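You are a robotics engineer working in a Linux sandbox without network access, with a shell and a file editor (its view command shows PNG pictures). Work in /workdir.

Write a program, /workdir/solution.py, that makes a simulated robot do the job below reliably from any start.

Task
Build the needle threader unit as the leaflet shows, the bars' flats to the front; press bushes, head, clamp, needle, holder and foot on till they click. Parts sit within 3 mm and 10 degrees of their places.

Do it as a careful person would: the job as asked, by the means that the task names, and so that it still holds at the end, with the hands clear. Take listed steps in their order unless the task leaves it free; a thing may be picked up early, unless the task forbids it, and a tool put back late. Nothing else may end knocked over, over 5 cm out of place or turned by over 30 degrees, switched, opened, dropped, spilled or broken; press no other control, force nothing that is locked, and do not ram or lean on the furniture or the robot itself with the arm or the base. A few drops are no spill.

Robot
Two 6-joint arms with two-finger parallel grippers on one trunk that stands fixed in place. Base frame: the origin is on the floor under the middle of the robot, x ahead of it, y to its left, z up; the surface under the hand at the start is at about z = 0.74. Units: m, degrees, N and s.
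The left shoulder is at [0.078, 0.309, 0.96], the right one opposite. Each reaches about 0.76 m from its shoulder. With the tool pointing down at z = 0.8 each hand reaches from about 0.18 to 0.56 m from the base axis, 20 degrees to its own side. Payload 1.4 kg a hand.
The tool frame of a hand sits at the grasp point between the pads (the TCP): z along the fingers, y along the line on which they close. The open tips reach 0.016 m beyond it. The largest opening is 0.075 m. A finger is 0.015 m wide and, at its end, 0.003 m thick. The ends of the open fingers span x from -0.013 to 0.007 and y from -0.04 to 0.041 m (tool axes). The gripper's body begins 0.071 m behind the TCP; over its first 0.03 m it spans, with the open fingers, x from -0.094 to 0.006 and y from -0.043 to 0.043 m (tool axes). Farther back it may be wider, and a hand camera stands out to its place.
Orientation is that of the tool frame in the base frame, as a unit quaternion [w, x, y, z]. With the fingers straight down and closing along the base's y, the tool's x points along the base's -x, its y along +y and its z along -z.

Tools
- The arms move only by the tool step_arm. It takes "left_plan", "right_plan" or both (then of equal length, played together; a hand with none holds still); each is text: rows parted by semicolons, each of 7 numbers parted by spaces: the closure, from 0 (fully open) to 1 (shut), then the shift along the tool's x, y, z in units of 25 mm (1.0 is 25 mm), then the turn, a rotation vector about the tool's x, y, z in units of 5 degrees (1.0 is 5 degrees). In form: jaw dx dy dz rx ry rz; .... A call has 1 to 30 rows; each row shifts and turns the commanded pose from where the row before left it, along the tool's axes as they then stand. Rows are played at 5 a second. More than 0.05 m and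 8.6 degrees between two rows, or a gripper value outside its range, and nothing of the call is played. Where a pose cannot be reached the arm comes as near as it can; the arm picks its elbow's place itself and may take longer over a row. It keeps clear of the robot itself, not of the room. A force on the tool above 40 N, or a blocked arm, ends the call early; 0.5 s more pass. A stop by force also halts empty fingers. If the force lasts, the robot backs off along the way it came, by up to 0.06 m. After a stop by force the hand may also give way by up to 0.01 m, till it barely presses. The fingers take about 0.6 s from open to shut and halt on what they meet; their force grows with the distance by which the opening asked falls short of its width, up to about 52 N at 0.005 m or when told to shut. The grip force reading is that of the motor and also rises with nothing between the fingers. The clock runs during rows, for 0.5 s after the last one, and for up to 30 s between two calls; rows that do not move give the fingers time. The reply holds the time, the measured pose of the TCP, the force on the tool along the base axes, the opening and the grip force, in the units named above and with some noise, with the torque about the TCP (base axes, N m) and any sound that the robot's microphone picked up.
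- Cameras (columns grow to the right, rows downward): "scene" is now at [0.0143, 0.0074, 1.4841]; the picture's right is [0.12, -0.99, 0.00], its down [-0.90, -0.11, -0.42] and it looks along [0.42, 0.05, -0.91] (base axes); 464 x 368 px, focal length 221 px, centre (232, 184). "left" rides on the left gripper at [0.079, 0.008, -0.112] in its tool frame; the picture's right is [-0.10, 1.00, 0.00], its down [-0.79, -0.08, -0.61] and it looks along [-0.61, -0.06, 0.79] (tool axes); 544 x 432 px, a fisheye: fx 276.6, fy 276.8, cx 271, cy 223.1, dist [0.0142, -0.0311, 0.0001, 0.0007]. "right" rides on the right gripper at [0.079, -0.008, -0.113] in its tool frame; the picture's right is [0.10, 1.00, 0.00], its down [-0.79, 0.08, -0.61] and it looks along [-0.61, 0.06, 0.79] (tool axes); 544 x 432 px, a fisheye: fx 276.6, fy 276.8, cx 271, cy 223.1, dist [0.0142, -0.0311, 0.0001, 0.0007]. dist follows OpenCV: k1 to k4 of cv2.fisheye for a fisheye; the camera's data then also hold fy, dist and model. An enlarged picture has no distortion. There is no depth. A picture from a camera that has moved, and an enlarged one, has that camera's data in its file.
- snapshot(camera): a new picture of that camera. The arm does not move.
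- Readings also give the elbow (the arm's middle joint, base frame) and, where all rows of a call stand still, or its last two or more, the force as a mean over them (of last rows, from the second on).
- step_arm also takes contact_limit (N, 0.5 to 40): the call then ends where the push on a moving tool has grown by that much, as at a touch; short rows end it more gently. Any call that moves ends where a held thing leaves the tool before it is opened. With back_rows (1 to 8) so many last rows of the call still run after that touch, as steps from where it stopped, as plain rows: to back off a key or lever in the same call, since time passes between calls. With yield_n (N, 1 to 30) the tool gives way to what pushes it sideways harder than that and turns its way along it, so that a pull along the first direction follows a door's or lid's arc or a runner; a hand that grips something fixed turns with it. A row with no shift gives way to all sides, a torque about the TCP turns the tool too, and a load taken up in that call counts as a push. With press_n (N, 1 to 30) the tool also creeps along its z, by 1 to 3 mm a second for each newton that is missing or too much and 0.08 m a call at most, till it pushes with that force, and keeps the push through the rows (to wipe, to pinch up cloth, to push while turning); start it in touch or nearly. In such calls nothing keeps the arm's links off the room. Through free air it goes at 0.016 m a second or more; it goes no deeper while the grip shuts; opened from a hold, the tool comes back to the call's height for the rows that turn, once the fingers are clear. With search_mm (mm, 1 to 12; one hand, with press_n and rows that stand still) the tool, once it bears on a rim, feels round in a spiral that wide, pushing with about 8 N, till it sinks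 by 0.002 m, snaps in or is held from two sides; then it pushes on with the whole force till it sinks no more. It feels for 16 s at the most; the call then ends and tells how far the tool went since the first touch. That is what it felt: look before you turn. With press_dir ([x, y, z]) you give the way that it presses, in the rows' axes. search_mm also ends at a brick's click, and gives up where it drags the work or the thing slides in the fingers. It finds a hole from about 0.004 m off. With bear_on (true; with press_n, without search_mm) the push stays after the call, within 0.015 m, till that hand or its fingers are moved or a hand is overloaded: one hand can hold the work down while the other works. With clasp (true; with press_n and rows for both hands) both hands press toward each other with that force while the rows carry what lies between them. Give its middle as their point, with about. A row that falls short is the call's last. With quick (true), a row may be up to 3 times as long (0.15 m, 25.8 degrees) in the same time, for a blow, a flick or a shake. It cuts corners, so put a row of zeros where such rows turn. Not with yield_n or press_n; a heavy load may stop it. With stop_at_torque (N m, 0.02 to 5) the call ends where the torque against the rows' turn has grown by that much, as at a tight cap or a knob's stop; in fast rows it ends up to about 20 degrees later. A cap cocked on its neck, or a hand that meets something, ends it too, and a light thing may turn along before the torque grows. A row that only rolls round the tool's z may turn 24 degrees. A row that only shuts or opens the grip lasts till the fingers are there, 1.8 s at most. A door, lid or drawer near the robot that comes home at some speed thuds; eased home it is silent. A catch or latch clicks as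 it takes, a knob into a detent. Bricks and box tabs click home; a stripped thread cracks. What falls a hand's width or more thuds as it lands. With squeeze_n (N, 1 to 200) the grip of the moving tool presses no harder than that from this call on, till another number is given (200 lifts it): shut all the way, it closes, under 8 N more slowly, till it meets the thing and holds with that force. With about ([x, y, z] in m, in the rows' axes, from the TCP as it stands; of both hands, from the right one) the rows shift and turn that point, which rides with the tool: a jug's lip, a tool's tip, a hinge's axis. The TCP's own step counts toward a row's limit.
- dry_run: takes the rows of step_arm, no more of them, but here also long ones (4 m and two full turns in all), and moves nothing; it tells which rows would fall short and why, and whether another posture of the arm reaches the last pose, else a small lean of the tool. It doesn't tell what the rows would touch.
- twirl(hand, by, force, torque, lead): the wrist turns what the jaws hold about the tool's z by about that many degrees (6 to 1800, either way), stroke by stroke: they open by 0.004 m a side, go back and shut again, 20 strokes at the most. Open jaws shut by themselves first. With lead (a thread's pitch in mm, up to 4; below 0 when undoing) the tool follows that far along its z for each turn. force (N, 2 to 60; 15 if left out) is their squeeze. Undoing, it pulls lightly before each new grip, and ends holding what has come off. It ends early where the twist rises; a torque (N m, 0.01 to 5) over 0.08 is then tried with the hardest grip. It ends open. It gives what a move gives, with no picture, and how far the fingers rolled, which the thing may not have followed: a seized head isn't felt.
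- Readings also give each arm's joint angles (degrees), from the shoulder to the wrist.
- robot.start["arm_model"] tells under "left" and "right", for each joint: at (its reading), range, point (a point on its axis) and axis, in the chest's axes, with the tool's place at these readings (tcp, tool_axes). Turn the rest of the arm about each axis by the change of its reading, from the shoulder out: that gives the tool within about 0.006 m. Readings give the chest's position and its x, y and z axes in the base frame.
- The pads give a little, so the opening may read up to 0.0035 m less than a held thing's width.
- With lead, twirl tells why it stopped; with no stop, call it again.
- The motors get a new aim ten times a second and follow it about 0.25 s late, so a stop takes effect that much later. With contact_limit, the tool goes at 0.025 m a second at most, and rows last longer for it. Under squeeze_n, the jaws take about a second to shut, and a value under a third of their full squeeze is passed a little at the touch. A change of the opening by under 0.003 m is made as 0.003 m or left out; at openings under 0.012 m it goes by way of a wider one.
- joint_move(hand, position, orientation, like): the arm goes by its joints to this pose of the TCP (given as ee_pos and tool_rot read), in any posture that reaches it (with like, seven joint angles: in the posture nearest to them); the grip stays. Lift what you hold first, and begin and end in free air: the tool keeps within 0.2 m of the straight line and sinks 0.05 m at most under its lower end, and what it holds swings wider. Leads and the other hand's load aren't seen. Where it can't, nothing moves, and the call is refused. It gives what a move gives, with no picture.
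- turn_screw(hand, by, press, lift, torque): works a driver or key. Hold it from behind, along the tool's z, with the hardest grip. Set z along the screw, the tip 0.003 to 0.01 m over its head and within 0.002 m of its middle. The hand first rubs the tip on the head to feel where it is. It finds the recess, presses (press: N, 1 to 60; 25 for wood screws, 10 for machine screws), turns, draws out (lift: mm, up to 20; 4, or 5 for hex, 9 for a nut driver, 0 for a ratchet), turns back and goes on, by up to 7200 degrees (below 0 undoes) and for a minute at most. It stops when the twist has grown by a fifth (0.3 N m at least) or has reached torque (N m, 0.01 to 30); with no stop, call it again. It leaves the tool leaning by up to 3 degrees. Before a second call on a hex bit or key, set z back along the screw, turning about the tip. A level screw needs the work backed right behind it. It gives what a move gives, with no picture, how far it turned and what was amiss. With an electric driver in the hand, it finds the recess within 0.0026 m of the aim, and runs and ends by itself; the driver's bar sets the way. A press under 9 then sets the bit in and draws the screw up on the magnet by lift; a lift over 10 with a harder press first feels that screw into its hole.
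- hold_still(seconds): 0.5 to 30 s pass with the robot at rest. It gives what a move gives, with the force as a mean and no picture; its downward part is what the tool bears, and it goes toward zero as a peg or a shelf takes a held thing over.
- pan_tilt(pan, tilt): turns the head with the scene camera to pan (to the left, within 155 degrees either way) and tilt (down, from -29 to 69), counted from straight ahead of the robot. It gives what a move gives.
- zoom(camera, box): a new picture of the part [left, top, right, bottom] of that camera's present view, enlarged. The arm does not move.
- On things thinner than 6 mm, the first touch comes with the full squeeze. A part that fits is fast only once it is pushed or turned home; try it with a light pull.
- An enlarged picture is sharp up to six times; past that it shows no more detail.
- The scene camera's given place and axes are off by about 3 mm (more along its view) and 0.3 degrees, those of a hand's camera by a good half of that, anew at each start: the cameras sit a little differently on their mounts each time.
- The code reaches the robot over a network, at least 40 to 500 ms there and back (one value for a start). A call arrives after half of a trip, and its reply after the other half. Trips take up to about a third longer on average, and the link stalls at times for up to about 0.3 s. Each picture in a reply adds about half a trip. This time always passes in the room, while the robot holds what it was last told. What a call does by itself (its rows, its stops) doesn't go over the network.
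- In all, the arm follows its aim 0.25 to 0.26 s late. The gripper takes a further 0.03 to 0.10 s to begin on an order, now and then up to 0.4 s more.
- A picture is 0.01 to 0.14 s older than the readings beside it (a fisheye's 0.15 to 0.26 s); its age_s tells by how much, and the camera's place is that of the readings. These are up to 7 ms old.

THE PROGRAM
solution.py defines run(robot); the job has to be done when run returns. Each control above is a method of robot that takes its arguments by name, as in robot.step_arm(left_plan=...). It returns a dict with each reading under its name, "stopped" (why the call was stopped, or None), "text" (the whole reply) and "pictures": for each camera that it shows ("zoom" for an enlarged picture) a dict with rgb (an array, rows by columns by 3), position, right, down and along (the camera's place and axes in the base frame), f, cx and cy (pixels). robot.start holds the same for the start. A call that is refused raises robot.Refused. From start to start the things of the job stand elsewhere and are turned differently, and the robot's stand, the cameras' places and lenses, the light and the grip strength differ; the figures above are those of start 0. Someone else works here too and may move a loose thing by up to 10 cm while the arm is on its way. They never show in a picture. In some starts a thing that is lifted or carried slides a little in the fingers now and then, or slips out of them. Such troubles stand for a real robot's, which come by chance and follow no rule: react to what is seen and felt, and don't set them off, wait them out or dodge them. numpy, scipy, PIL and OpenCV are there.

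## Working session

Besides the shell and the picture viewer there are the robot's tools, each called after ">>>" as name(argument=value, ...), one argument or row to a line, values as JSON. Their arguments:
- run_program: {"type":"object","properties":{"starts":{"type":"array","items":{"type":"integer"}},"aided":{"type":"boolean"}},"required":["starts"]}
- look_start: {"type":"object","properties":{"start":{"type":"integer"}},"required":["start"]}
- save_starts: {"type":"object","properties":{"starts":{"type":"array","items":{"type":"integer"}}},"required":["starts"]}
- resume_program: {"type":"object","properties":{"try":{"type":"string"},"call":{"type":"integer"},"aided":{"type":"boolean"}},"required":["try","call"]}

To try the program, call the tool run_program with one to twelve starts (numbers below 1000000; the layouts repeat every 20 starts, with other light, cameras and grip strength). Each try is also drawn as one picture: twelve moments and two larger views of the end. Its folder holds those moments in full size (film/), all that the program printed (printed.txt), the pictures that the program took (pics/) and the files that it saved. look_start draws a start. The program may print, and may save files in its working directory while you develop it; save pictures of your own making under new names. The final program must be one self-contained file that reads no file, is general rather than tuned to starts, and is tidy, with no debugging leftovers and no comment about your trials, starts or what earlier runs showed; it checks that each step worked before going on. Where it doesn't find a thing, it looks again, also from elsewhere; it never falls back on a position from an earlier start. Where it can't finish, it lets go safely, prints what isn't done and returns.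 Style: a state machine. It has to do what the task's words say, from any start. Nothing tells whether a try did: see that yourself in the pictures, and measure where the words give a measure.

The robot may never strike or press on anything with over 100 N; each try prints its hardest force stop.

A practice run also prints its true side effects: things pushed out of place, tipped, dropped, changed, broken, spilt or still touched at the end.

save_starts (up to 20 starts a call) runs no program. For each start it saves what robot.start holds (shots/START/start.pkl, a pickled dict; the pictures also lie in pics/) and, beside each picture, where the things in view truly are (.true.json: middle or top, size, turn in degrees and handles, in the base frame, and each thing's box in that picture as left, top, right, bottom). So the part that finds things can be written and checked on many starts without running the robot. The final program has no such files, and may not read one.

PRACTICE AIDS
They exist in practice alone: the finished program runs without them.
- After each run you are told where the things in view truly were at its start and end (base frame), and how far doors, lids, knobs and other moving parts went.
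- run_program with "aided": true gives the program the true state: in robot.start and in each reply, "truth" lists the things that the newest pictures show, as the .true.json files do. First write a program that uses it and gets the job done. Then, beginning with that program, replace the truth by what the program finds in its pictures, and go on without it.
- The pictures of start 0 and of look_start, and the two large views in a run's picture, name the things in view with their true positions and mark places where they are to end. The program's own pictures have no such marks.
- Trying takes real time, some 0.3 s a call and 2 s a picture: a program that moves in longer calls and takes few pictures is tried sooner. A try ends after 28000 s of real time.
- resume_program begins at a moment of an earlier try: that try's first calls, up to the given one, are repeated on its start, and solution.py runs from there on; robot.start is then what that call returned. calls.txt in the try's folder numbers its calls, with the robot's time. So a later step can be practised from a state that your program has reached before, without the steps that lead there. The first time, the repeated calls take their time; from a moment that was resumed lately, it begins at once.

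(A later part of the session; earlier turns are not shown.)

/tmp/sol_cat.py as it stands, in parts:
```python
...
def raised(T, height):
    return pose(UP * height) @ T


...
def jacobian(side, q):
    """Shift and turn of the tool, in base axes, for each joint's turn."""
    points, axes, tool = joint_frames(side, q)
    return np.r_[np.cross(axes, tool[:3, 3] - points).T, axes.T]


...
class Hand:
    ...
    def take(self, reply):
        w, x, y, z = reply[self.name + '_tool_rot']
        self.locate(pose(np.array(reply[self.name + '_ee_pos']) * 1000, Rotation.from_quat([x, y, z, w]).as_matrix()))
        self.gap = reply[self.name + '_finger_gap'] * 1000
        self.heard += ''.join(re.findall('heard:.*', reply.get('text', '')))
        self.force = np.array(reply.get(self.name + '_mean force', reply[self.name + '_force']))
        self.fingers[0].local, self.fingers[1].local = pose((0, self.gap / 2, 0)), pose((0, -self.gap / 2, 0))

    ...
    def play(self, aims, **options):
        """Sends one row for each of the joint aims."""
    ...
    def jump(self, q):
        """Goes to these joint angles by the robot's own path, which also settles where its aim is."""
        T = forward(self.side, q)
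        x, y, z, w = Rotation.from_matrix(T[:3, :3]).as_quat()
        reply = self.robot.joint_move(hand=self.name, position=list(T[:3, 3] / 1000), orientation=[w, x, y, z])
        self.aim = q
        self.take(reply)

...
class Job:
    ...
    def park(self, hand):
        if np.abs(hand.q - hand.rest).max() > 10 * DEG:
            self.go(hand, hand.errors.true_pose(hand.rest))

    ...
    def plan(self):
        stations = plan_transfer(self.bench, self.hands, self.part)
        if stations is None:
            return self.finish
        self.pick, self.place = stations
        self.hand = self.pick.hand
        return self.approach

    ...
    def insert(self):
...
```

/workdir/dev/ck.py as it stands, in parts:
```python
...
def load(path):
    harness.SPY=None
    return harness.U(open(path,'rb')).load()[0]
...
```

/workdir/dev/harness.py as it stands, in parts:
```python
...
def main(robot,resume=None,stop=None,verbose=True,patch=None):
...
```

```bash
cd /workdir; cat src/s8_job.py; cat dev/harness.py dev/ld.py dev/sl.py dev/ov.py dev/ck.py
```

```text
# ---------------------------------------------------------------- the job

HOVER = 4.5


class Job:
    """The state machine. Each state is a method that gives the next one."""

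    def __init__(self, robot):
        self.robot, self.bench = robot, Bench(robot)
        self.hands = [Hand(robot, 'left'), Hand(robot, 'right')]
        self.hand = self.part = self.pick = self.place = self.hold = None
        self.tries = self.misses = self.gate = 0

    def run(self, state=None):
        state = state or self.survey
        while state:
            state = state()

    # seeing

    def held(self, hand):
        return next((part for part in self.bench.parts if part.parent is hand.tool), None)

    def look(self, hand, places=None, size=130, free=(), but=None):
        """Corrects the hand's pose, and those of the free parts, by a picture: a whole one, or one enlarged round some places."""
        view = hand.view(None if places is None else hand.lens.box_round(places, size))
        hand.tool.cov = hand.errors.predict(hand.q)
        bodies = [body for body in self.bench.things(but) if view.takes_in(body)]
        rods = [body for body in self.bench.rods if body.done and body in bodies]
        for body in rods:
            body.local, body.cov = body.seat, spread([0.2, 0.2, 0.05], [0.35, 0.35, 2])
        fit = Fit([view], bodies, bodies + hand.screens, [hand.tool, *free])
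        fit.solve(rods)
        hand.errors.correct(hand.q, hand.tool.local, fit.cov[:6, :6])
        for k, part in enumerate(free, 1):
            part.cov = fit.cov[6 * k:6 * k + 6, 6 * k:6 * k + 6]
        return fit

    def see_part(self):
        """Looks at the part that is to be picked up; tells whether it is there."""
        part, loose = self.part, self.part.parent is None
        if loose:
            part.cov = part.cov + lying_spread(part.local, 0.5, 2)
        fit = self.look(self.hand, carry(part.world(), part.grip), 160, [part] if loose else [])
        if loose and part.local[2, 2] > 0.95:
            part.local = upright(part.local)
        return fit.support([part])[0] > 0.17

    def see_held(self, whole=False):
        """Looks at the held part and the frame, and notices if the part has slid in the fingers."""
        hand, part = self.hand, self.part
        part.local, part.cov = self.hold
        fit = self.look(hand, None if whole else [part.world()[:3, 3] + 8 * UP, carry(self.bench.frame.world(), (0, 5, 96))], free=[part])
        steady, support = part.local, fit.support([part])[0]
        part.local, part.cov = self.hold[0], self.hold[1] + sliding_spread(part.local)
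        other = Fit(fit.views, [part], fit.obstacles, [part])
        other.solve()
        if other.support([part])[0] > support + 0.12:
            self.hold = part.local, other.cov + spread(0.3, 0.6)
        else:
            part.local = steady

    # moving

    def go(self, hand, goal):
        held = self.held(hand)
        path = Space(self.bench.obstacles(held)).route(hand, goal, hand.gap, held)
        if path is None:
            raise Interrupted('no free way')
        hand.travel(path)

    def park(self, hand):
        if np.abs(hand.q - hand.rest).max() > 10 * DEG:
            self.go(hand, hand.errors.true_pose(hand.rest))

    # states

    def survey(self):
        for hand in self.hands:
            hand.jump(hand.rest)
        if not self.bench.find_board():
            return self.finish
        for hand in self.hands:
            hand.calibrate()
            for y, height, yaw in ((110, 240, -20), (170, 200, 10)):
                x = min(self.bench.board.local[0, 3] - 70, 380)
                self.go(hand, pose((x, self.bench.board.local[1, 3] + y * hand.side, BOARD_HEIGHT + height), tool_axes(yaw * hand.side, 15)))
                self.look(hand)
            self.park(hand)
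        return self.choose

    def choose(self):
        self.part, self.tries = next((part for part in self.bench.parts if not part.done), None), 0
        if self.part is None:
            return self.finish
        return self.plan if self.part.known else self.search

    def search(self):
        for hand in self.hands:
            self.park(hand)
        loose = [part for part in self.bench.parts if part.shape is self.part.shape and not part.done]
        for part in loose:
            part.known = False
        for part, (quality, place) in zip(loose, self.bench.scan(self.part, [])):
            part.parent, part.local, part.known = None, place, True
            part.cov = lying_spread(place, 3, 8)
        return self.plan if self.part.known else self.finish

    def plan(self):
        stations = plan_transfer(self.bench, self.hands, self.part)
        if stations is None:
            return self.finish
        self.pick, self.place = stations
        self.hand = self.pick.hand
        return self.approach

    def approach(self):
        hand, part = self.hand, self.part
        self.park(self.hands[hand is self.hands[0]])
        hand.open_to(self.pick.opening)
        self.go(hand, self.pick.backed(part.world() @ self.pick.grip))
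        self.look(hand, but=part if part.parent is None else None)
        return self.grasp if self.see_part() else self.search

    def grasp(self):
        hand, part = self.hand, self.part
        point = carry(inverse(self.pick.grip), part.grip)
        near = self.pick.backed(part.world() @ self.pick.grip, 14)
        hand.slide(near)
        hand.settle(near, point, 2 * np.eye(3), 4)
        hand.slide(part.world() @ self.pick.grip, 3)
        for attempt in range(3):
            off = hand.settle(part.world() @ self.pick.grip, point, self.pick.slack() * (1 if attempt else 1.4), 2.5 if part.yaws else 8)
            if attempt and off < 2:
                break
            self.see_part()
        hand.grip(200 if part.press else 20)
        hand.heard = ''
        part.cov = spread([0.15, 0.15, 0.05], 0.5) if part.parent else part.cov + lying_spread(part.local, 0.7, 2)
        self.look(hand, carry(part.world(), part.grip), 160, [part])
        part.attach(hand.tool, part.cov + spread(0.2, 0.5))
        self.hold = part.local, part.cov
        return self.lift

    def lift(self):
        self.hand.slide(raised(self.hand.tool.local, self.part.lift + 5), 4, free=False)
        return self.carry

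    def target(self, height):
        """The tool's pose that holds the part so high over its seat."""
        axes = (self.place.tool @ inverse(self.pick.grip))[:3, :3]
        return pose(self.bench.seat_place(self.part, height), axes) @ inverse(self.part.local)

    def depth(self):
        """How far the part is over its seat."""
        return self.part.world()[2, 3] - self.bench.seat_place(self.part)[2]

    def carry(self):
        self.gate, self.misses = self.part.entry - self.part.seat[2, 3], 0
        self.go(self.hand, self.target(self.gate + 14))
        self.see_held(whole=True)
        self.see_held()
        return self.align

    def align(self):
        """Brings the part to a few mm short of the gate, on the arc along which the shoulder alone will lower it."""
        hand, part = self.hand, self.part
        for attempt in range(4):
            goal, point = self.target(self.gate), part.local[:3, 3]
            way = unit(hand.miss(goal, point)[1][:3, 1])
            goal = pose(-HOVER * way) @ goal
            if attempt == 0:
                hand.slide(pose(-way) @ goal, 3)
            if hand.settle(goal, point, 0.5 * np.eye(3) + 1.6 * np.outer(way, way), 2.5 if part.yaws else 30) < 2 and attempt:
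                break
            self.see_held()
        return self.engage

    def coax(self, height):
        """Lowers the part by the shoulder alone, and stirs it where it bears on a rim; tells whether it got below that height."""
        hand, base = self.hand, self.hand.q
        rate = -hand.miss(hand.tool.local, self.part.local[:3, 3])[1][2, 1]
        turns = hand.lag[0, 1] + np.array([-0.5, *(self.depth() - height + np.array([0, 2.5, 5]))]) / rate
        for first, last in zip(turns, turns[1:]):
            if self.depth() > height:
                hand.play([base + np.eye(6)[1] * angle for angle in np.linspace(first, last, 4)])
        for radius in (0.5, 1.2, 2):
            if self.depth() > height:
                hand.wiggle(radius)
        return self.depth() <= height

    def engage(self):
        if self.coax(self.gate - 2.5):
            return self.insert
        return self.press if self.part.press and self.depth() < self.gate - 1.2 else self.back_off

    def back_off(self):
        self.misses += 1
        if self.misses > 5:
            return self.finish
        self.hand.slide(raised(self.hand.tool.local, self.gate + 10 - self.depth()), 3, free=False)
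        self.see_held(whole=True)
        self.see_held()
        return self.align

    def insert(self):
        hand, part = self.hand, self.part
        while self.depth() > 0.8:
            before = self.depth()
            hand.slide(self.target(max(before - 15, -1)), 3, free=False)
            if before - self.depth() < min(4, before / 3):
                if self.depth() < 3.5:
                    break
                self.gate = self.depth()
                if not self.coax(self.gate - 2):
                    return self.press if part.press else self.back_off
        return self.press if part.press else self.release

    def press(self):
        hand, part = self.hand, self.part
        base = hand.q
        for force in PUSH * np.array([0.2, 0.4, 0.6, 0.8, 1, 1.12, 1.24]):
            if hand.clicked():
                break
            hand.play([base + hand.pushing(part.local[:3, 3], force)] * 3)
        hand.play([(hand.aim + base) / 2, base, base])
        return self.release

    def release(self):
        hand, part = self.hand, self.part
        hand.open_to(self.place.opening)
        seated = pose(self.bench.seat_place(part), upright(part.world())[:3, :3])
        part.parent, part.local = None, seated
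        part.attach(self.bench.named[part.onto], spread([0.3, 0.3, 2], [1, 1, 3]))
        hand.slide(self.place.backed(hand.tool.local))
        return self.check

    def check(self):
        part = self.part
        seated, top = part.local, carry(part.world(), (0, 0, part.shape.bounds[1][2]))
        self.look(self.hand, [top, carry(self.bench.frame.world(), (0, 5, 96))], 130, [part])
        part.local = stepped(seated, step_between(seated, part.local) * [0, 0, 0, 0, 0, 1])
        part.done, part.weight = True, 0.15 if 'spring' in part.name else 1
        return self.choose

    def finish(self):
        missing = [part.name for part in self.bench.parts if not part.done]
        print('Not done: ' + ', '.join(missing) if missing else 'The unit is built.')


def sliding_spread(held):
    """The covariance, in its own axes, of a part that may slide and swivel between the pads; held is its pose in the tool's axes."""
    back = held[:3, :3].T
    shift = np.block([[back, back @ np.cross(np.eye(3), held[:3, 3] - [0, 0, 10]).T], [np.zeros((3, 3)), back]])
    return shift @ spread([2, 0.1, 2], [0.3, 4, 0.3]) @ shift.T


def run(robot):
    Job(robot).run()
import sys,os,traceback,copy
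sys.path.insert(0,'/workdir/dev')
import ld
from ld import *
class Spy:
    def __init__(s,robot,n=0): s.r=robot; s.n=n; s.t=robot.start['time']; s.start=robot.start; s.Refused=robot.Refused; s.truth={}
    def __getattr__(s,name):
        f=getattr(s.r,name)
        def call(**k):
            s.n+=1; r=f(**k); s.t=r.get('time',s.t)
            tx=r.get('text','')
            extra=[l for l in tx.split('\n') if not l.startswith(('time','left_','right_','chest','head pan'))] if name in('step_arm','hold_still','joint_move') else []
            ex=' | '.join(extra).strip()
            if r.get('stopped') or any(w in tx.lower() for w in ('click','thud','sound','heard','slip','left the')): log('   !!',name,r.get('stopped'),ex[:300])
            RAW.write(f'{s.n} {name} {str(k)[-160:]}\n   {ex[:300]}\n')
            return r
        return call
class P(pickle.Pickler):
    def persistent_id(s,o): return 'robot' if isinstance(o,Spy) else None
class U(pickle.Unpickler):
    def persistent_load(s,i): return SPY
    def find_class(s,m,n): return getattr(ld,n) if m=='ld' else super().find_class(m,n)
def log(*a): print(f'{SPY.n:4d} {SPY.t:6.1f}',*a,file=OUT,flush=True)
def deg(s): return np.asarray(s)/np.repeat([1,DEG],3)
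def upgrade(job):
    b=job.bench; nb=Bench(SPY)
    for p,n in zip(b.parts,nb.parts):
        for k,v in vars(n).items():
            if k not in('local','parent','cov','known','done','weight') and (k not in vars(p) or k in('home','seat','onto','entry','grip','width','yaws','lift','press','shape','symmetry','holds')): setattr(p,k,v)
        if p.done and p.parent is b.frame and p.onto!='frame':
            p.attach(b.named[p.onto],p.cov); p.weight=0.15 if 'spring' in p.name else 1
    for k in('board','stands','frame','room','plate'): getattr(b,k).shape=getattr(nb,k).shape
    b.frame.seat=np.eye(4); b.rods=[b.named[r.name] for r in nb.rods]
    for h in job.hands:
        for f,sg in zip(h.fingers,(1,-1)): f.shape=finger_shape(sg)
        h.tool.shape=palm_shape(h.side)
def main(robot,resume=None,stop=None,verbose=True,patch=None):
    global SPY,OUT,RAW
    OUT=open('log.txt','w'); RAW=open('raw.txt','w'); SPY=Spy(robot); os.makedirs('ov',exist_ok=True); os.makedirs('ck',exist_ok=True)
    open('cat.py','w').write(ld.SRC)
    solve=Fit.solve
    def solve2(f,loose=()):
        t0=time.time(); pre=[(b.local,b.cov) for b in f.free+list(loose)]; solve(f,loose)
        v=f.views[0]; inn=[(b.name[:9],deg(step_between(p,b.local)).round(1).tolist()[(3 if b in loose else 0):]) for b,(p,c) in zip(f.free,pre)]
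        job=JOB[0]; sp=''
        if job.part is not None and job.part in f.bodies: sp='part %.2f/%d'%f.support([job.part])
        if len(f.bodies)==1: log('      alt',sp,inn[0][1]); return
        log('   fit','W' if v.dist is not None else 'Z','all %.2f/%d'%f.support(f.bodies),sp,*[f'{n} {x}' for n,x in inn])
        Image.fromarray(overlay(v,f.bodies,f.obstacles,dot=0.7)).save(f'ov/{SPY.n:04d}.jpg',quality=88)
    Fit.solve=solve2
    ose=Hand.settle
    def se(h,goal,point,*a):
        e=deg(h.miss(goal,point)[0]); n=SPY.n; r=ose(h,goal,point,*a); log('   settle',e.round(1),'%d ->'%(SPY.n-n),deg(h.miss(goal,point)[0]).round(1)); return r
    Hand.settle=se
    onu=Hand.nudge
    def nu(h,c):
        q=h.q; onu(h,c); log('      nudge',c/DEG,(h.q-q)/DEG)
    Hand.nudge=nu
    owi=Hand.wiggle
    def wi(h,r):
        d=JOB[0].depth(); T=h.tool.local; owi(h,r); log('   wiggle',r,'depth %.1f -> %.1f'%(d,JOB[0].depth()),h.tool.local[:3,3]-T[:3,3],'F',h.force)
    Hand.wiggle=wi
    osl=Hand.slide
    def sl(h,goal,*a,**k):
        d=np.linalg.norm(goal[:3,3]-h.tool.local[:3,3]); osl(h,goal,*a,**k); log('   slide %.0f'%d,'miss',deg(h.miss(goal,np.zeros(3))[0]),'F',h.force,'gap %.1f'%h.gap)
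    Hand.slide=sl
    opl=Hand.play; DATA=open('plays.pkl','wb')
    def pl(h,aims,**k):
        a0,q0,t0=h.aim.copy(),h.q.copy(),SPY.t
        try:
            opl(h,aims,**k)
            if NOW[0] in('press','engage') and sys._getframe(1).f_code.co_name!='wiggle':
                j=JOB[0]; W=j.part.world(); log('     push depth %.1f'%j.depth(),'xy',(W[:3,3]-j.bench.seat_place(j.part))[:2].round(1),'tilt',(W[:2,2]/DEG).round(1),'F',h.force)
        finally: pickle.dump(dict(side=h.side,a0=a0,q0=q0,aims=np.array(aims),q=h.q.copy(),t0=t0,t=SPY.t,state=NOW[0],by=sys._getframe(1).f_code.co_name,F=h.force,n=SPY.n),DATA); DATA.flush()
    Hand.play=pl
    if resume:
        job,state,n=U(open(resume,'rb')).load(); SPY.n=n; upgrade(job)
    else: job,state=Job(SPY),'survey'
    JOB[:]=[job]
    class Stop(BaseException): pass
    names=[n for n in Job.__dict__ if n in STATES]
    for nm in names:
        def wrap(nm,old):
            def f(j):
                if nm in CHECK: OUT.write(f'# real {time.time()-T0:.0f}\n'); P(open(f'ck/{SPY.n:04d}_{nm}_{(j.part.name if j.part else "").replace(" ","_")}.pkl','wb')).dump((j,nm,SPY.n))
                if stop and stop(j,nm): raise Stop()
                info=''; NOW[0]=nm
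                if nm=='approach':
                    g=lambda T:(round(np.degrees(np.arctan2(-T[0,1],T[1,1]))),round(np.degrees(np.arccos(-T[2,2]))))
                    info=f'{j.hand.name} {g(j.pick.tool)} {g(j.place.tool)} at {j.part.world()[:3,3].round()}'
                elif nm in('lift','carry','align','engage','insert','press','release','back_off'):
                    W=inverse(j.bench.frame.world())@j.part.world()
                    info=f'gap {j.hand.gap:.1f} off {W[:3,3]-j.part.seat[:3,3]} tilt {W[:2,2]/DEG} yaw {np.degrees(np.arctan2(W[1,0],W[0,0])):.1f}'
                    if nm in('lift','align'): info+=f' hold {deg(step_between(inverse(j.pick.grip),j.part.local))}'
                log(nm.upper(),j.part.name if j.part else '',info)
                return old(j)
            f.__name__=nm
            return f
        setattr(Job,nm,wrap(nm,getattr(Job,nm)))
    if patch: patch(job)
    try: job.run(getattr(job,state))
    except Stop: log('stopped by harness')
    except Exception: log(traceback.format_exc()); print(traceback.format_exc()[-600:])
T0=time.time(); JOB=[]; NOW=['']
STATES='survey choose search plan approach grasp lift carry align engage insert press release check recover finish give_up set_down back_off'.split()
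CHECK=('choose','plan','carry','align','press','search','recover')
import glob,pickle,json,time,sys
from PIL import Image, ImageDraw
SRC=''.join(open(f).read() for f in sorted(glob.glob('/workdir/src/s[0-9]*.py')))
open('/tmp/sol_cat.py','w').write(SRC)
exec(compile(SRC,'/tmp/sol_cat.py','exec'))
np.set_printoptions(precision=2,suppress=True,linewidth=200)
def overlay(view,bodies,obst=None,scale=1,dot=0,col=None,gain=1):
    im=cv2.resize(np.clip(view.rgb*float(gain),0,255).astype(np.uint8),None,fx=scale,fy=scale,interpolation=cv2.INTER_CUBIC)
    s=view.samples(bodies,bodies if obst is None else obst)
    if len(s['owner']):
        u=view.project(s['points'])
        pl,st=view.edges_across(*view.linearise(s['points'],s['along'],[],[])[:2],4)
        hit=(st*(np.abs(pl)<1.25)).sum(1)>0.3
        for p,h in zip(u*scale-0.5,hit):
            c=col or ((0,255,0) if h else (255,0,0))
            if dot: cv2.circle(im,(int(p[0]*16),int(p[1]*16)),int(dot*16),c,-1,cv2.LINE_AA,4)
            else: im[int(round(p[1])),int(round(p[0]))]=c
    return im
def tile(ims,cols,path,labels=None):
    H=max(i.shape[0] for i in ims);W=max(i.shape[1] for i in ims)
    M=np.zeros((H*((len(ims)+cols-1)//cols),W*cols,3),np.uint8)
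    for k,i in enumerate(ims):
        y,x=(k//cols)*H,(k%cols)*W; M[y:y+i.shape[0],x:x+i.shape[1]]=i
        cv2.putText(M,str(labels[k] if labels else k),(x+3,y+14),0,0.5,(255,0,255),1,cv2.LINE_AA)
    Image.fromarray(M).save(path)
def kit_bodies(place,shapes=None):
    S=shapes or make_shapes(); kit=Body('kit',pose(place))
    return kit,[Body(n,pose(HOMES.get(n,(0,0,0))),kit,s) for n,s in S.items() if n in HOMES or n in('mat','frame','stands')]
def group_views(g,sel=None):
    C=camera_pose(g['pics'][0][1]); tool=Body('h',C@pose((0,0,130))); cam=Body('c',pose((0,0,-130)),tool); tool.cov=spread(6,3.5)
    return tool,cam,[View(c,cam,inverse(C)@camera_pose(c)) for n,c in g['pics']]
def tri(obs):
    A=0;b=0
    for v,u in obs:
        d=v.rays(np.array([u],float))[0]; M=np.eye(3)-np.outer(d,d); A=A+M; b=b+M@v.world()[:3,3]
    X=np.linalg.solve(A,b); return X,max(np.linalg.norm(v.project(X)-u) for v,u in obs)
def tool_pose(st,side):
    q=st[side+'_tool_rot']; return pose(np.array(st[side+'_ee_pos'])*1000,Rotation.from_quat([*q[1:],q[0]]).as_matrix())
#!/usr/bin/env python3
# short log: sl.py run [from call] [to call] [pattern to drop]
import sys,re,glob
f=glob.glob(f'/workdir/runs/{sys.argv[1]}*/log.txt')[0]; a=int(sys.argv[2]) if len(sys.argv)>2 else 0; b=int(sys.argv[3]) if len(sys.argv)>3 else 9999
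drop=sys.argv[4] if len(sys.argv)>4 else None; n=0
for l in open(f):
    m=re.match(r' *(\d+) +[\d.]+ ',l)
    if m: n=int(m.group(1))
    if a<=n<=b and not (drop and re.search(drop,l)):
        l=re.sub(r'sig \[[^]]*\] ','',l); l=re.sub(r'\S+ joints allow[^|]*\| ','',l); l=re.sub(r' +',' ',l.replace(', ',' ').replace('[ ','[')); print(l.strip()[:210])
#!/usr/bin/env python3
# ov.py run cols n1 n2 ...   (r prefix: raw picture)
import sys,glob,cv2,numpy as np
d=glob.glob(f'/workdir/runs/{sys.argv[1]}*')[0]; cols=int(sys.argv[2]); ims=[]
for n in sys.argv[3:]:
    f=sorted(glob.glob(d+'/ov/*.jpg'),key=lambda p:abs(int(p[-8:-4])-int(n)))[0]
    im=cv2.imread(f)[::-1,::-1].copy(); cv2.putText(im,f[-8:-4],(3,16),0,0.55,(255,0,255),2); ims.append(im)
H=max(i.shape[0] for i in ims);W=max(i.shape[1] for i in ims)
M=np.zeros((H*((len(ims)+cols-1)//cols),W*cols,3),np.uint8)
for k,i in enumerate(ims): M[(k//cols)*H:(k//cols)*H+i.shape[0],(k%cols)*W:(k%cols)*W+i.shape[1]]=i
cv2.imwrite('/tmp/a.png',M)
import sys; sys.path.insert(0,'/workdir/dev')
import ld, harness
from ld import *
def load(path):
    harness.SPY=None
    return harness.U(open(path,'rb')).load()[0]
def worst(sp,h,T,op,held=None):
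    pieces=[('f',f.shape,T@pose((0,s*op/2,0))) for f,s in zip(h.fingers,(1,-1))]+[('palm',h.tool.shape,T)]+([('held',held.shape,T@held.local)] if held else [])
    return min((round(float(bd.shape.gap(s,bk@pl,40))-(5 if n=='palm' else 0),1),n,bd.name) for n,s,pl in pieces for bd,bk in zip(sp.bodies,sp.frames))
```

```bash
cd /workdir; cat > dev/build.sh <<'E'
#!/bin/sh
cat /workdir/src/s[0-9]*.py > /workdir/solution.py
E
chmod +x dev/build.sh; cat solution.py; ls runs; python3 dev/sl.py 024 660 760 'xxxx' | cut -c1-200
```

```text
import sys; sys.path.insert(0,'/workdir/dev')
import harness
def run(robot):
    harness.main(robot,resume='/workdir/runs/022_start0/ck/0592_choose_stop_collar.pkl')
002_start1
003_start0
004_start0
005_start0
006_start0
007_start0
008_start0
009_start0
009_start14
009_start19
009_start4
010_start0
010_start20
010_start40
011_start0
012_start0
012_start20
012_start40
013_start12
013_start4
014_start0
014_start21
014_start42
015_start0
015_start20
015_start40
016_start20
016_start21
016_start22
016_start25
016_start26
016_start28
016_start31
016_start33
016_start35
016_start38
017_start0
018_start0
019_start0
020_start0
020_start24
021_start0
021_start25
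022_start0
022_start24
023_start0
024_start0
660 1030.0 push depth 4.4 xy [-0.9 0.1] tilt [0.8 0.8] F [-2. -1.7 -1.2]
660 1030.0 INSERT clamp gap 25.1 off [-0.59 -0. 4.36] tilt [0.81 0.82] yaw 0.4
661 1032.1 slide 5 miss [-0.23 -0.53 -2.95 -0.09 0.05 -0.15] F [1.2 2.2 1.9] gap 25.1
662 1034.1 slide 3 miss [-0.06 -0.94 -2.7 -0.12 0.06 -0.12] F [0.7 0.5 3.8] gap 25.1
# real 136
662 1034.1 PRESS clamp gap 25.1 off [0.37 0.92 1.72] tilt [-0.06 -0.12] yaw 0.1
663 1035.5 push depth 1.7 xy [-0.2 1.2] tilt [-0.1 -0.1] F [-1.26 -0.94 3.61]
664 1036.7 push depth 1.4 xy [-0.6 1.2] tilt [-0.2 0. ] F [-0.81 -0.95 7.02]
665 1037.9 push depth 1.2 xy [0.4 0.3] tilt [-0.2 0.1] F [-1.37 -1.53 12.73]
666 1039.1 !! step_arm None heard: snap
666 1039.1 push depth 0.2 xy [-0.8 0.8] tilt [-0.1 0.3] F [-1.11 -1.2 18.64]
667 1040.3 push depth 0.6 xy [-0.4 0.4] tilt [0.2 0.1] F [-1.8 -0.6 0.3]
667 1040.3 RELEASE clamp gap 25.1 off [-0.13 0.3 0.64] tilt [0.16 0.13] yaw 0.0
669 1044.9 slide 35 miss [1.7 -0.54 1.72 0.36 -0.49 -0.41] F [1.2 0.1 -0.1] gap 39.1
669 1044.9 CHECK clamp
670 1044.9 fit Z all 0.48/2265 part 0.69/219 right [-0.3 -0.1 0.4 -0.0 -0.0 0.0] clamp [0.0 -0.1 -0.1 0.1 0.3 0.5] presser b [-0.0 0.1 1.7] needle ba [0.0 0.2 0.6] shaft [0.2 -0.5 -8.1]
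# real 156
670 1044.9 CHOOSE clamp
# real 156
670 1044.9 PLAN needle
670 1044.9 APPROACH needle left (-90 20) (-90 20) at [230. -130. 753.]
676 1069.8 fit W all 0.59/824 part 0.18/26 left [0.8 0.9 0.3 -0.2 0.1 0.1]
677 1069.8 fit Z all 0.64/423 part 0.37/38 left [-0.1 -0.2 -0.0 0.1 0.0 0.1]
677 1069.8 GRASP needle
678 1073.7 slide 40 miss [-0.85 6.71 -5.88 1.07 0.31 0.03] F [-0.3 0.3 0.5] gap 17.0
679 1074.9 nudge [0.16 0. 1.04 0. 0. 0.41] [0.07 -0.02 0.19 0.14 0. 0.28]
680 1076.1 nudge [0. 0.2 0.62 0. -0.28 -0.19] [0.08 0.3 0.25 0.12 -0.39 -0.09]
681 1077.3 nudge [0. 0. 0.29 0. 0.25 0. ] [-0.03 -0.03 0.12 0.07 0.21 -0.03]
681 1077.3 settle [-0.9 7. -5.9 1.1 0.3 0. ] 3 -> [-0.4 1. -1.2 -0. 0.1 0. ]
682 1080.2 slide 15 miss [-0.77 4.06 -3.99 0.46 0.46 -0.1 ] F [-0.2 0.8 0.3] gap 17.0
683 1081.4 nudge [0. 0.41 0. 0.52 -0.18 0. ] [0.06 0.5 0.1 1.13 -0.25 0.15]
684 1082.6 nudge [0. 0. 0. -0.66 0.21 0. ] [-0.01 0.11 -0.36 0.08 0.05 -0.03]
685 1083.8 nudge [0. 0. 0. -0.35 0.14 0. ] [-0.03 -0.14 0.17 -0.49 0.09 -0.07]
685 1083.8 settle [-0.9 4.2 -4. 0.5 0.5 -0.1] 3 -> [0.2 0. -0.3 -0.6 0.2 -0.1]
686 1083.8 fit Z all 0.57/298 part 0.55/57 left [0.5 0.5 0.0 0.1 0.1 -0.0]
687 1085.4 nudge [0. 0. 0. 0. 0.4 0. ] [-0.11 0.02 -0.12 0.05 0.4 -0.09]
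688 1086.6 nudge [0. 0. 0. 0. -0.21 0. ] [-0.04 0. -0.04 0.03 -0.28 0.08]
688 1086.6 settle [-1.3 -0.5 -0.2 -0.7 0.1 -0.2] 2 -> [-0. 0.6 -0.6 -0.6 0. 0. ]
690 1088.8 fit Z all 0.59/302 part 0.74/27 left [0.2 0.4 0.0 0.1 -0.0 -0.1] needle [-0.0 -0.0 0.0 0.1 0.5 0.0]
690 1088.8 LIFT needle gap 0.5 off [-118.01 -123.02 -156.8 ] tilt [0.53 -0.12] yaw 0.0 hold [0.09 0.5 -1.01 -0.43 0.29 -0.09]
691 1092.0 slide 23 miss [1.04 -1.24 8.65 -1.03 -0.54 0.05] F [1.1 -1.5 -1.1] gap 0.5
# real 194
691 1092.0 CARRY needle gap 0.5 off [-119.33 -121.26 -142.46] tilt [1.07 -1.15] yaw -0.0
694 1100.4 fit W all 0.47/2004 part 0.25/22 left [-0.1 -0.1 -1.3 -0.2 0.1 -0.2] needle [-0.1 0.0 -0.0 0.0 0.1 0.0] presser b [0.1 0.2 1.8] needle ba [0.3 0.1 0.1] shaft [0.0 -0.2 -6.8]
694 1100.4 alt part 0.25/20 [-0.2 0.4 -0.2 -1.4 -0.0 0.0]
695 1100.4 fit Z all 0.42/2238 part 0.74/19 left [0.1 -0.5 1.0 -0.1 -0.1 0.1] needle [-0.1 -0.0 0.0 0.0 0.1 -0.0] presser b [0.1 -0.0 4.1] needle ba [0.2 0.0 0.6] shaft [-0.2 -0.3 -6.7]
695 1100.4 alt part 0.84/17 [-0.1 -0.1 0.6 0.1 0.1 0.0]
# real 205
695 1100.4 ALIGN needle gap 0.5 off [0.35 -1.79 23.46] tilt [-0.16 -0.26] yaw 0.3 hold [0.03 0.45 -0.97 -0.42 0.35 -0.09]
696 1103.9 slide 9 miss [-1.77 4.21 -2.38 0.51 0.67 -0.11] F [0.3 1.2 -0.7] gap 0.5
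697 1105.1 nudge [0. -0.25 0.95 0. -0.41 0. ] [-0.16 0.15 0.27 0.17 -0.42 -0.03]
698 1106.4 nudge [0. -0.26 0.52 0. -0.34 0. ] [-0.18 0. 0.08 0.03 -0.49 0.08]
699 1107.6 nudge [0. -0.24 0.4 0. -0.26 -0.17] [-0.24 -0.24 0.53 -0.09 -0.29 -0.36]
700 1108.8 nudge [0.23 0. 0. 0. 0. 0.07] [0.01 -0.06 0.06 -0.12 0.02 0.1 ]
701 1110.0 nudge [0.26 0. 0. 0. 0. -0.42] [0.04 -0. -0.01 -0.02 -0.06 -0.46]
702 1111.2 nudge [0.22 0. 0. 0. 0. -0.22] [0.08 0.12 -0.22 0.18 0.1 -0.38]
703 1112.4 nudge [0. 0. 0. 0. -0.41 0.09] [-0.15 0.05 -0.69 0.15 -0.24 0.11]
704 1113.7 nudge [0.23 0. 0.49 0. 0. 0. ] [0.06 0.02 0.25 -0.02 -0.02 0.01]
705 1115.0 nudge [0. 0. 0.27 0. -0.34 0. ] [-0.06 -0.05 -0.29 -0.02 -0.37 -0.01]
706 1116.2 nudge [0. -0. 0.65 0. 0. 0.64] [-0.16 -0.03 0.39 -0.09 0.03 0.27]
707 1117.4 nudge [0.24 0. 0.28 0. 0. -0.43] [-0.05 -0.1 0.21 -0.03 -0.07 -0.44]
708 1118.6 nudge [0.32 0.14 0. 0. 0. -0.8 ] [0.15 0.45 -0.11 0.07 0.09 -0.66]
709 1119.8 nudge [0.24 -0.2 0. 0. 0. -0.36] [-0.01 0.01 -0.24 0.08 -0.07 -0.33]
710 1121.0 nudge [0. -0.32 0.37 0. -0.13 1.5 ] [0.05 -0.3 -0.12 0.19 -0.08 1.19]
710 1121.0 settle [-2.1 4.5 -3.4 0.5 0.7 -0.1] 14 -> [-0.7 1.2 -2.2 -1.2 1.3 -0.8]
711 1121.0 fit Z all 0.41/2264 part 0.54/27 left [0.1 -0.8 0.4 0.0 0.1 0.1] needle [0.0 -0.1 0.1 0.0 -0.0 -0.0] presser b [0.0 -0.0 1.3] needle ba [0.3 0.0 0.6] shaft [-0.1 -0.3 -6.3]
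711 1121.0 alt part 0.77/26 [0.0 -1.2 -1.1 -4.1 0.0 -0.0]
712 1122.8 nudge [0. 0.14 0. 0.34 -0.28 0. ] [-0.18 0.53 -0. 0.75 -0.34 -0.05]
713 1124.4 nudge [0. -0.22 -0.18 0. 0. 1.5 ] [0.07 -0.41 -1.41 0.07 0.23 1.97]
714 1125.7 nudge [0. 0.78 0. 0.83 -0.3 -1.24] [-0.13 1.01 0.02 0.79 -0.38 -1.11]
715 1126.9 nudge [0. -0.11 -0. 0. -0.3 -0.77] [-0.2 -0.24 -0.03 -0.16 -0.2 -0.68]
716 1128.1 nudge [0. 0.13 0. -0. -0.74 -1.39] [0.03 0.36 -0.21 0.01 -0.76 -1.35]
717 1129.3 nudge [0. 0. 0. 0.2 0. -0. ] [-0.03 0.06 -0.18 0.23 0.01 -0. ]
718 1130.5 nudge [0. -0. 0. 0.18 0. 0.29] [-0.09 -0.06 0.12 0.19 0.04 0.27]
719 1131.7 nudge [0. 0. 0. 0. 0. 0.9] [-0.18 -0.11 0.12 -0.1 -0.1 0.47]
720 1132.9 nudge [0. 0. 0. 0. -0.29 0.38] [-0.21 0.24 -0.42 0.35 -0.3 0.49]
721 1134.3 nudge [0. 0. 0. 0. -0.44 -0.22] [-0.08 -0.11 -0.05 -0.22 -0.56 -0.47]
722 1135.5 nudge [0. -0. 0.32 0. 0. 0.61] [0.02 0.05 0.18 0.06 0.11 0.6 ]
723 1136.7 nudge [0. -0. 0. 0. -0.2 -0.58] [-0.18 -0.04 0.04 -0.05 -0.19 -0.48]
724 1137.9 nudge [0.19 0. 0. 0. 0. -0.32] [-0.02 0.11 -0.15 0.13 -0.04 -0.34]
725 1139.1 nudge [0.19 0. 0. 0. 0. 0. ] [0.04 0.02 -0.06 0.02 -0.01 -0.17]
725 1139.1 settle [-0.4 2. -0.6 2.8 1.4 -0.8] 14 -> [1. 0.9 0.5 0.1 2. -1. ]
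726 1139.1 fit Z all 0.35/2213 part 0.43/19 left [-0.5 0.7 0.1 0.0 -0.1 -0.0] needle [-0.1 -0.5 0.3 -0.6 0.2 -0.0] presser b [-0.0 0.0 0.2] needle ba [0.2 0.0 0.6] shaft [-0.2 -0.1 -0.5]
726 1139.1 alt part 0.62/31 [-0.2 -0.9 -0.1 -3.5 0.4 -0.0]
727 1140.9 nudge [0. 0.09 0. 0.43 -0.33 0.73] [-0.08 0.05 -0.07 0.66 -0.29 0.6 ]
728 1142.1 nudge [0. 0.1 0. 0. 0. 1.15] [0.02 0.13 -0.08 0.01 0.13 1.04]
729 1143.4 nudge [0. -0. 0. 0. -0.23 -0.38] [-0.16 0.03 -0.06 0.03 -0.31 -0.27]
730 1144.6 nudge [0. -0. 0. 0. -0.28 -0.35] [0.05 -0.06 -0.1 0.02 0.01 -0.38]
731 1145.8 nudge [0. 0.15 0. 0. -0.29 -0.47] [-0.14 0.04 -0.1 0.04 -0.49 -0.51]
732 1147.0 nudge [0. 0.17 -0. 0. -0.18 -0.34] [-0.02 -0.1 0.12 -0.15 -0.27 -0.37]
733 1148.2 nudge [0. 0.2 0. 0. 0. -0.23] [0.01 0.41 -0.15 0.08 -0.01 -0.4 ]
733 1148.2 settle [0.2 2.5 0.2 3.8 1.7 -0.9] 7 -> [-0. 0. 1.7 2.5 2.1 -1.2]
734 1148.2 fit Z all 0.36/2236 part 0.55/33 left [-0.1 -0.1 0.1 0.0 0.0 0.0] needle [0.1 -0.2 -0.3 0.0 -0.1 0.0] presser b [-0.0 0.0 0.3] needle ba [0.2 0.0 0.7] shaft [-0.3 -0.1 0.8]
734 1148.2 alt part 0.53/27 [0.0 -0.1 -0.2 0.3 0.2 0.0]
735 1150.0 nudge [0. -0.13 -0. 0.2 0. 0.24] [-0.04 -0.15 -0.07 0.25 0.11 0.45]
736 1151.2 nudge [0. 0. 0. 0. -0.19 -0.35] [-0.02 0.01 -0.27 0.01 -0.32 -0.37]
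737 1152.4 nudge [0. 0.18 0. 0.18 0. -0.26] [-0.07 0.25 0.08 0.12 -0.01 -0.45]
738 1153.6 nudge [0. 0. 0. 0. 0. 0.47] [-0.03 -0.07 0.1 -0.13 0.04 0.46]
739 1154.8 nudge [0. -0. 0. 0. -0.25 -0.5 ] [-0.06 0.15 -0.25 0.22 -0.28 -0.31]
739 1154.8 settle [-0.3 0.6 2. 2.4 2.2 -1.2] 5 -> [0.2 0.3 1.5 2. 2.3 -1.2]
740 1154.8 fit Z all 0.37/2245 part 0.69/33 left [-0.0 -0.1 0.2 0.0 -0.0 -0.1] needle [-0.1 0.2 0.0 0.7 0.1 -0.0] presser b [-0.0 -0.0 0.2] needle ba [0.2 0.0 0.6] shaft [-0.2 -0.2 -0.7]
740 1154.8 alt part 0.70/27 [-0.1 0.2 -0.1 0.3 0.2 0.0]
740 1154.8 ENGAGE needle gap 0.5 off [0.33 -0.36 12.75] tilt [-2.2 1.35] yaw 1.4
741 1156.8 push depth 6.4 xy [-1.2 -0.6] tilt [-1.5 0.8] F [-2.8 3.8 -1.2]
741 1156.8 INSERT needle gap 0.5 off [-0.97 -0.79 6.43] tilt [-1.5 0.84] yaw 1.2
742 1159.0 slide 8 miss [0.27 1.7 -5.79 0.8 0.5 -0.14] F [-3.1 3.7 -1.1] gap 0.7
745 1163.7 slide 3 miss [0.74 2.11 -2.13 0.37 0.13 0.24] F [-2.8 2.6 -2.2] gap 0.7
# real 270
745 1163.7 PRESS needle gap 0.7 off [-0.41 -2.52 1.12] tilt [-0.13 0.37] yaw -0.2
746 1164.9 push depth 0.8 xy [-0.1 -1.5] tilt [-0.1 0.4] F [-1.9 1.83 2.02]
747 1166.1 push depth 0.3 xy [-0.2 -2.1] tilt [0.1 0.4] F [-2.46 2.66 7.09]
748 1167.3 push depth -0.5 xy [0. -2.] tilt [0.1 0.2] F [-1.86 2.25 12.15]
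749 1168.5 push depth -0.9 xy [-0.7 -2.4] tilt [0.2 0.2] F [-1.13 0.95 17.97]
750 1169.7 push depth -1.1 xy [-1.3 -2.6] tilt [0.2 0.1] F [-1.21 1.35 23.12]
751 1170.9 push depth -5.7 xy [-1.8 -1.7] tilt [0.7 -0.5] F [-1.23 1.67 24.97]
752 1172.1 push depth -6.8 xy [-2.9 -1.5] tilt [0.7 -0.5] F [-0.62 1.35 27.79]
753 1173.7 push depth -0.4 xy [-0.8 -2.5] tilt [0.1 0. ] F [-0.3 2. 0.3]
753 1173.7 RELEASE needle gap 0.7 off [-0.53 -2.71 -0.41] tilt [0.08 0.05] yaw -0.2
755 1178.2 slide 35 miss [-0.24 2.37 6.36 -0.43 -0.55 0.02] F [0. -0.4 -0.9] gap 15.6
755 1178.2 CHECK needle
756 1178.2 fit Z all 0.42/2034 part 0.50/37 left [-0.5 -0.2 -0.0 0.0 0.1 0.0] needle [-0.0 -0.0 -0.5 -0.1 -0.1 0.1] presser b [0.1 -0.0 3.1] needle ba [0.1 -0.1 1.1] shaft [-0.1 -0.3 -7.2]
# real 298
756 1178.2 CHOOSE needle
# real 298
756 1178.2 PLAN holder
756 1178.2 APPROACH holder right (0 12) (0 12) at [290. -195. 761.]
```

View /tmp/leaf.png

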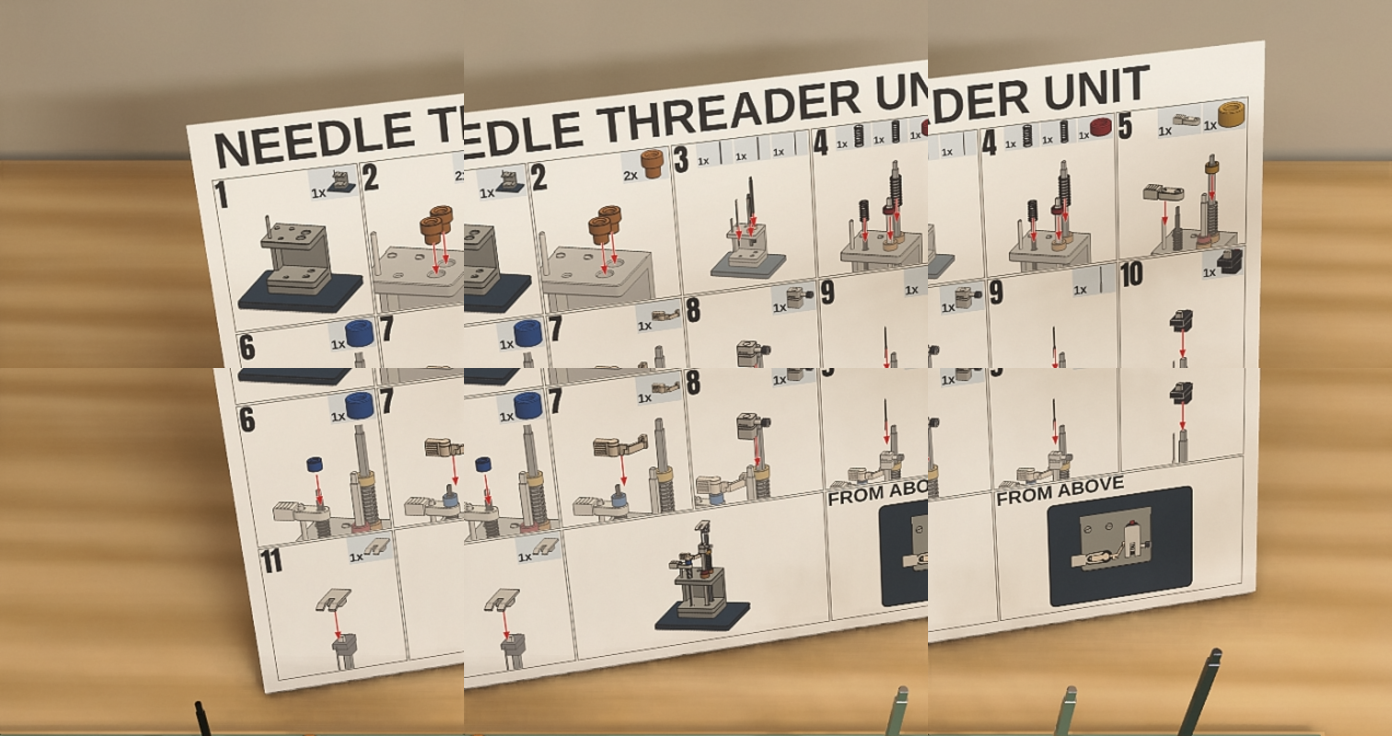

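```bash
cd /workdir; ls runs/024_start0 runs/024_start0/film | head -60; grep -A1 -E '^(74[1-9]|75[0-5]) ' runs/024_start0/raw.txt | cut -c1-260; python3 - <<'E'
import json,glob
f=sorted(glob.glob('/workdir/shots/0/pics/*.true.json'))
print(f)
d=json.load(open(f[-1]))
d=d if isinstance(d,list) else d.get('things',d)
for t in d:
    if 'needle' in str(t.get('name','')) or 'clamp' in str(t.get('name','')): print(t)
E
```

```text
runs/024_start0:
calls.txt
cat.py
ck
film
film.png
log.txt
ov
pics
plays.pkl
printed.txt
raw.txt
solution.py

runs/024_start0/film:
00_903s.png
01_951s.png
02_951s.png
03_1003s.png
04_1057s.png
05_1114s.png
06_1114s.png
07_1174s.png
08_1236s.png
09_1302s.png
10_1302s.png
11_1326s.png
741 step_arm 0.00562 0.08670 0.04098 0.04868 -0.00766; 1.00000 0.02287 -0.00562 0.08670 0.04098 0.04868 -0.00766; 1.00000 0.02287 -0.00562 0.08670 0.04098 0.04868 -0.00766'}
   left joints allow a turn about the tool's z of: [80.0, -160.0]
742 step_arm 0.00000 0.00000 0.00000 0.00000 0.00000; 1.00000 0.00000 0.00000 0.00000 0.00000 0.00000 0.00000; 1.00000 -0.06378 -0.07679 -0.06786 -0.18631 0.06093 -0.02949'}
   left joints allow a turn about the tool's z of: [70.0, -160.0]
743 step_arm 0.00153 0.03219 0.01548 0.01757 -0.00329; 1.00000 0.00857 -0.00153 0.03219 0.01548 0.01757 -0.00329; 1.00000 0.00857 -0.00153 0.03219 0.01548 0.01757 -0.00329'}
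   left joints allow a turn about the tool's z of: [70.0, -160.0]
744 step_arm 0.00153 0.03219 0.01548 0.01757 -0.00329; 1.00000 0.00857 -0.00153 0.03219 0.01548 0.01757 -0.00329; 1.00000 0.00857 -0.00153 0.03219 0.01548 0.01757 -0.00329'}
   left joints allow a turn about the tool's z of: [70.0, -160.0]
745 step_arm .00000 0.00000 0.00000 0.00000 0.00000; 1.00000 0.00000 0.00000 0.00000 0.00000 0.00000 0.00000; 1.00000 -0.24360 -0.01536 -0.20616 -0.05963 -0.23015 -0.09319'}
   left joints allow a turn about the tool's z of: [70.0, -160.0]
746 step_arm 03 -0.23608 0.41307 0.37202 0.22969 -0.07244; 1.00000 0.00000 0.00000 0.00000 0.00000 0.00000 0.00000; 1.00000 0.00000 0.00000 0.00000 0.00000 0.00000 0.00000'}
   left joints allow a turn about the tool's z of: [70.0, -160.0]
747 step_arm 93 -0.19478 0.55718 0.40972 0.40276 -0.08843; 1.00000 0.00000 0.00000 0.00000 0.00000 0.00000 0.00000; 1.00000 0.00000 0.00000 0.00000 0.00000 0.00000 0.00000'}
   left joints allow a turn about the tool's z of: [70.0, -160.0]
748 step_arm 73 -0.17985 0.55360 0.39815 0.39988 -0.08629; 1.00000 0.00000 0.00000 0.00000 0.00000 0.00000 0.00000; 1.00000 0.00000 0.00000 0.00000 0.00000 0.00000 0.00000'}
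   left joints allow a turn about the tool's z of: [70.0, -160.0]
749 step_arm 94 -0.17325 0.54987 0.39765 0.38791 -0.08714; 1.00000 0.00000 0.00000 0.00000 0.00000 0.00000 0.00000; 1.00000 0.00000 0.00000 0.00000 0.00000 0.00000 0.00000'}
   left joints allow a turn about the tool's z of: [70.0, -160.0]
750 step_arm 52 -0.16275 0.54419 0.39008 0.38202 -0.08634; 1.00000 0.00000 0.00000 0.00000 0.00000 0.00000 0.00000; 1.00000 0.00000 0.00000 0.00000 0.00000 0.00000 0.00000'}
   left joints allow a turn about the tool's z of: [70.0, -160.0]
751 step_arm 06 -0.09804 0.32451 0.23872 0.23496 -0.05477; 1.00000 0.00000 0.00000 0.00000 0.00000 0.00000 0.00000; 1.00000 0.00000 0.00000 0.00000 0.00000 0.00000 0.00000'}
   left joints allow a turn about the tool's z of: [70.0, -160.0]
752 step_arm 92 -0.00661 0.32477 0.13957 0.10644 -0.01360; 1.00000 0.00000 0.00000 0.00000 0.00000 0.00000 0.00000; 1.00000 0.00000 0.00000 0.00000 0.00000 0.00000 0.00000'}
   left joints allow a turn about the tool's z of: [70.0, -160.0]
753 step_arm 22305 -0.88886 -0.59711 -0.57904 0.12451; 1.00000 -0.40541 0.23306 -0.89990 -0.59757 -0.57948 0.12009; 1.00000 0.00000 0.00000 0.00000 0.00000 0.00000 0.00000'}
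   left joints allow a turn about the tool's z of: [70.0, -160.0]
754 step_arm 0000 0.00000 0.00000 0.00000 0.00000 0.00000; 0.78667 0.00000 0.00000 0.00000 0.00000 0.00000 0.00000; 0.78667 0.00000 0.00000 0.00000 0.00000 0.00000 0.00000'}
   left joints allow a turn about the tool's z of: [70.0, -160.0]
755 step_arm 0 0.00000 0.00000 0.00000 0.00000 0.00000; 0.78667 0.00000 0.00000 0.00000 0.00000 0.00000 0.00000; 0.78667 -0.17904 0.10122 0.13931 -0.16097 0.09181 -0.03397'}
   left joints allow a turn about the tool's z of: [70.0, -170.0]
['/workdir/shots/0/pics/000_left.true.json', '/workdir/shots/0/pics/000_right.true.json', '/workdir/shots/0/pics/000_scene.true.json']
{'name': 'needle bar', 'centre': [0.421, -0.13, 0.818], 'size': [0.007, 0.006, 0.13], 'yaw': -90.0, 'tilt': 0, 'foot_top_z': [0.753, 0.883], 'box': [282, 154, 290, 171]}
{'name': 'needle clamp', 'centre': [0.29, -0.136, 0.77], 'size': [0.026, 0.01, 0.018], 'yaw': -90.0, 'tilt': 0, 'foot_top_z': [0.761, 0.779]}
```

```bash
cd /workdir; cat > dev/exp1.py <<'E'
import sys; sys.path.insert(0,'/workdir/dev')
import harness
from harness import *
def patch(job):
    log=harness.log; R=harness.SPY
    h=job.hands[0]; job.part=job.bench.named['needle']
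    def read(tag):
        r=R.hold_still(seconds=1.5); h.take(r)
        F=np.array(r.get('left_mean force',r['left_force'])); M=np.array(r['left_ft_torque'])
        J=jacobian(h.side,h.q); tau=J[:3].T@F+J[3:].T@M*1000
        log(tag,'q',h.q/DEG,'aim-q',(h.aim-h.q)/DEG,'tau/K',-tau/STIFFNESS/DEG)
        return r
    def both():
        q0=h.q.copy(); out=[]
        for sg in (1,-1,1,-1):
            h.play([q0+sg*a*DEG for a in (1,2,2.6,3,3.2,3.2,3.2)]); read('  %+d'%sg); out.append(h.aim-h.q)
        log('centre',np.mean(out,0)/DEG,'friction',(out[0]-out[1]+out[2]-out[3])/4/DEG)
        h.play([q0]*2)
    r=read('rest'); log(r['text'])
    both()
    job.plan(); job.park(job.hands[1])
    job.go(h,raised(job.pick.tool,150)); read('there'); both()
    h.jump(h.q); read('jumped'); both()
    job.go(h,raised(job.place.tool,70)); read('place'); both()
    job.park(h); read('rest'); both()
def run(robot):
    harness.main(robot,resume='/workdir/runs/024_start0/ck/0670_choose_clamp.pkl',patch=patch,stop=lambda j,n:True)
E
ls runs/024_start0/ck; cp dev/exp1.py solution.py; tail -5 runs/024_start0/calls.txt; sed -n 668,672p runs/024_start0/calls.txt | cut -c1-150
```

```text
0592_choose_stop_collar.pkl
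0592_plan_head.pkl
0610_carry_head.pkl
0613_align_head.pkl
0629_press_head.pkl
0637_choose_head.pkl
0637_plan_clamp.pkl
0652_carry_clamp.pkl
0655_align_clamp.pkl
0662_press_clamp.pkl
0670_choose_clamp.pkl
0670_plan_needle.pkl
0691_carry_needle.pkl
0695_align_needle.pkl
0745_press_needle.pkl
0756_choose_needle.pkl
0756_plan_holder.pkl
0775_carry_holder.pkl
0778_align_holder.pkl
0791_press_holder.pkl
0799_choose_holder.pkl
0799_plan_foot.pkl
0819_carry_foot.pkl
0823_align_foot.pkl
0834_press_foot.pkl
0842_choose_foot.pkl
838 1320.4 s step_arm
839 1321.6 s step_arm
840 1323.0 s step_arm
841 1326.2 s step_arm
842 1326.3 s zoom
668 1041.7 s step_arm
669 1044.9 s step_arm
670 1045.0 s zoom
671 1053.4 s step_arm
672 1055.4 s step_arm
```

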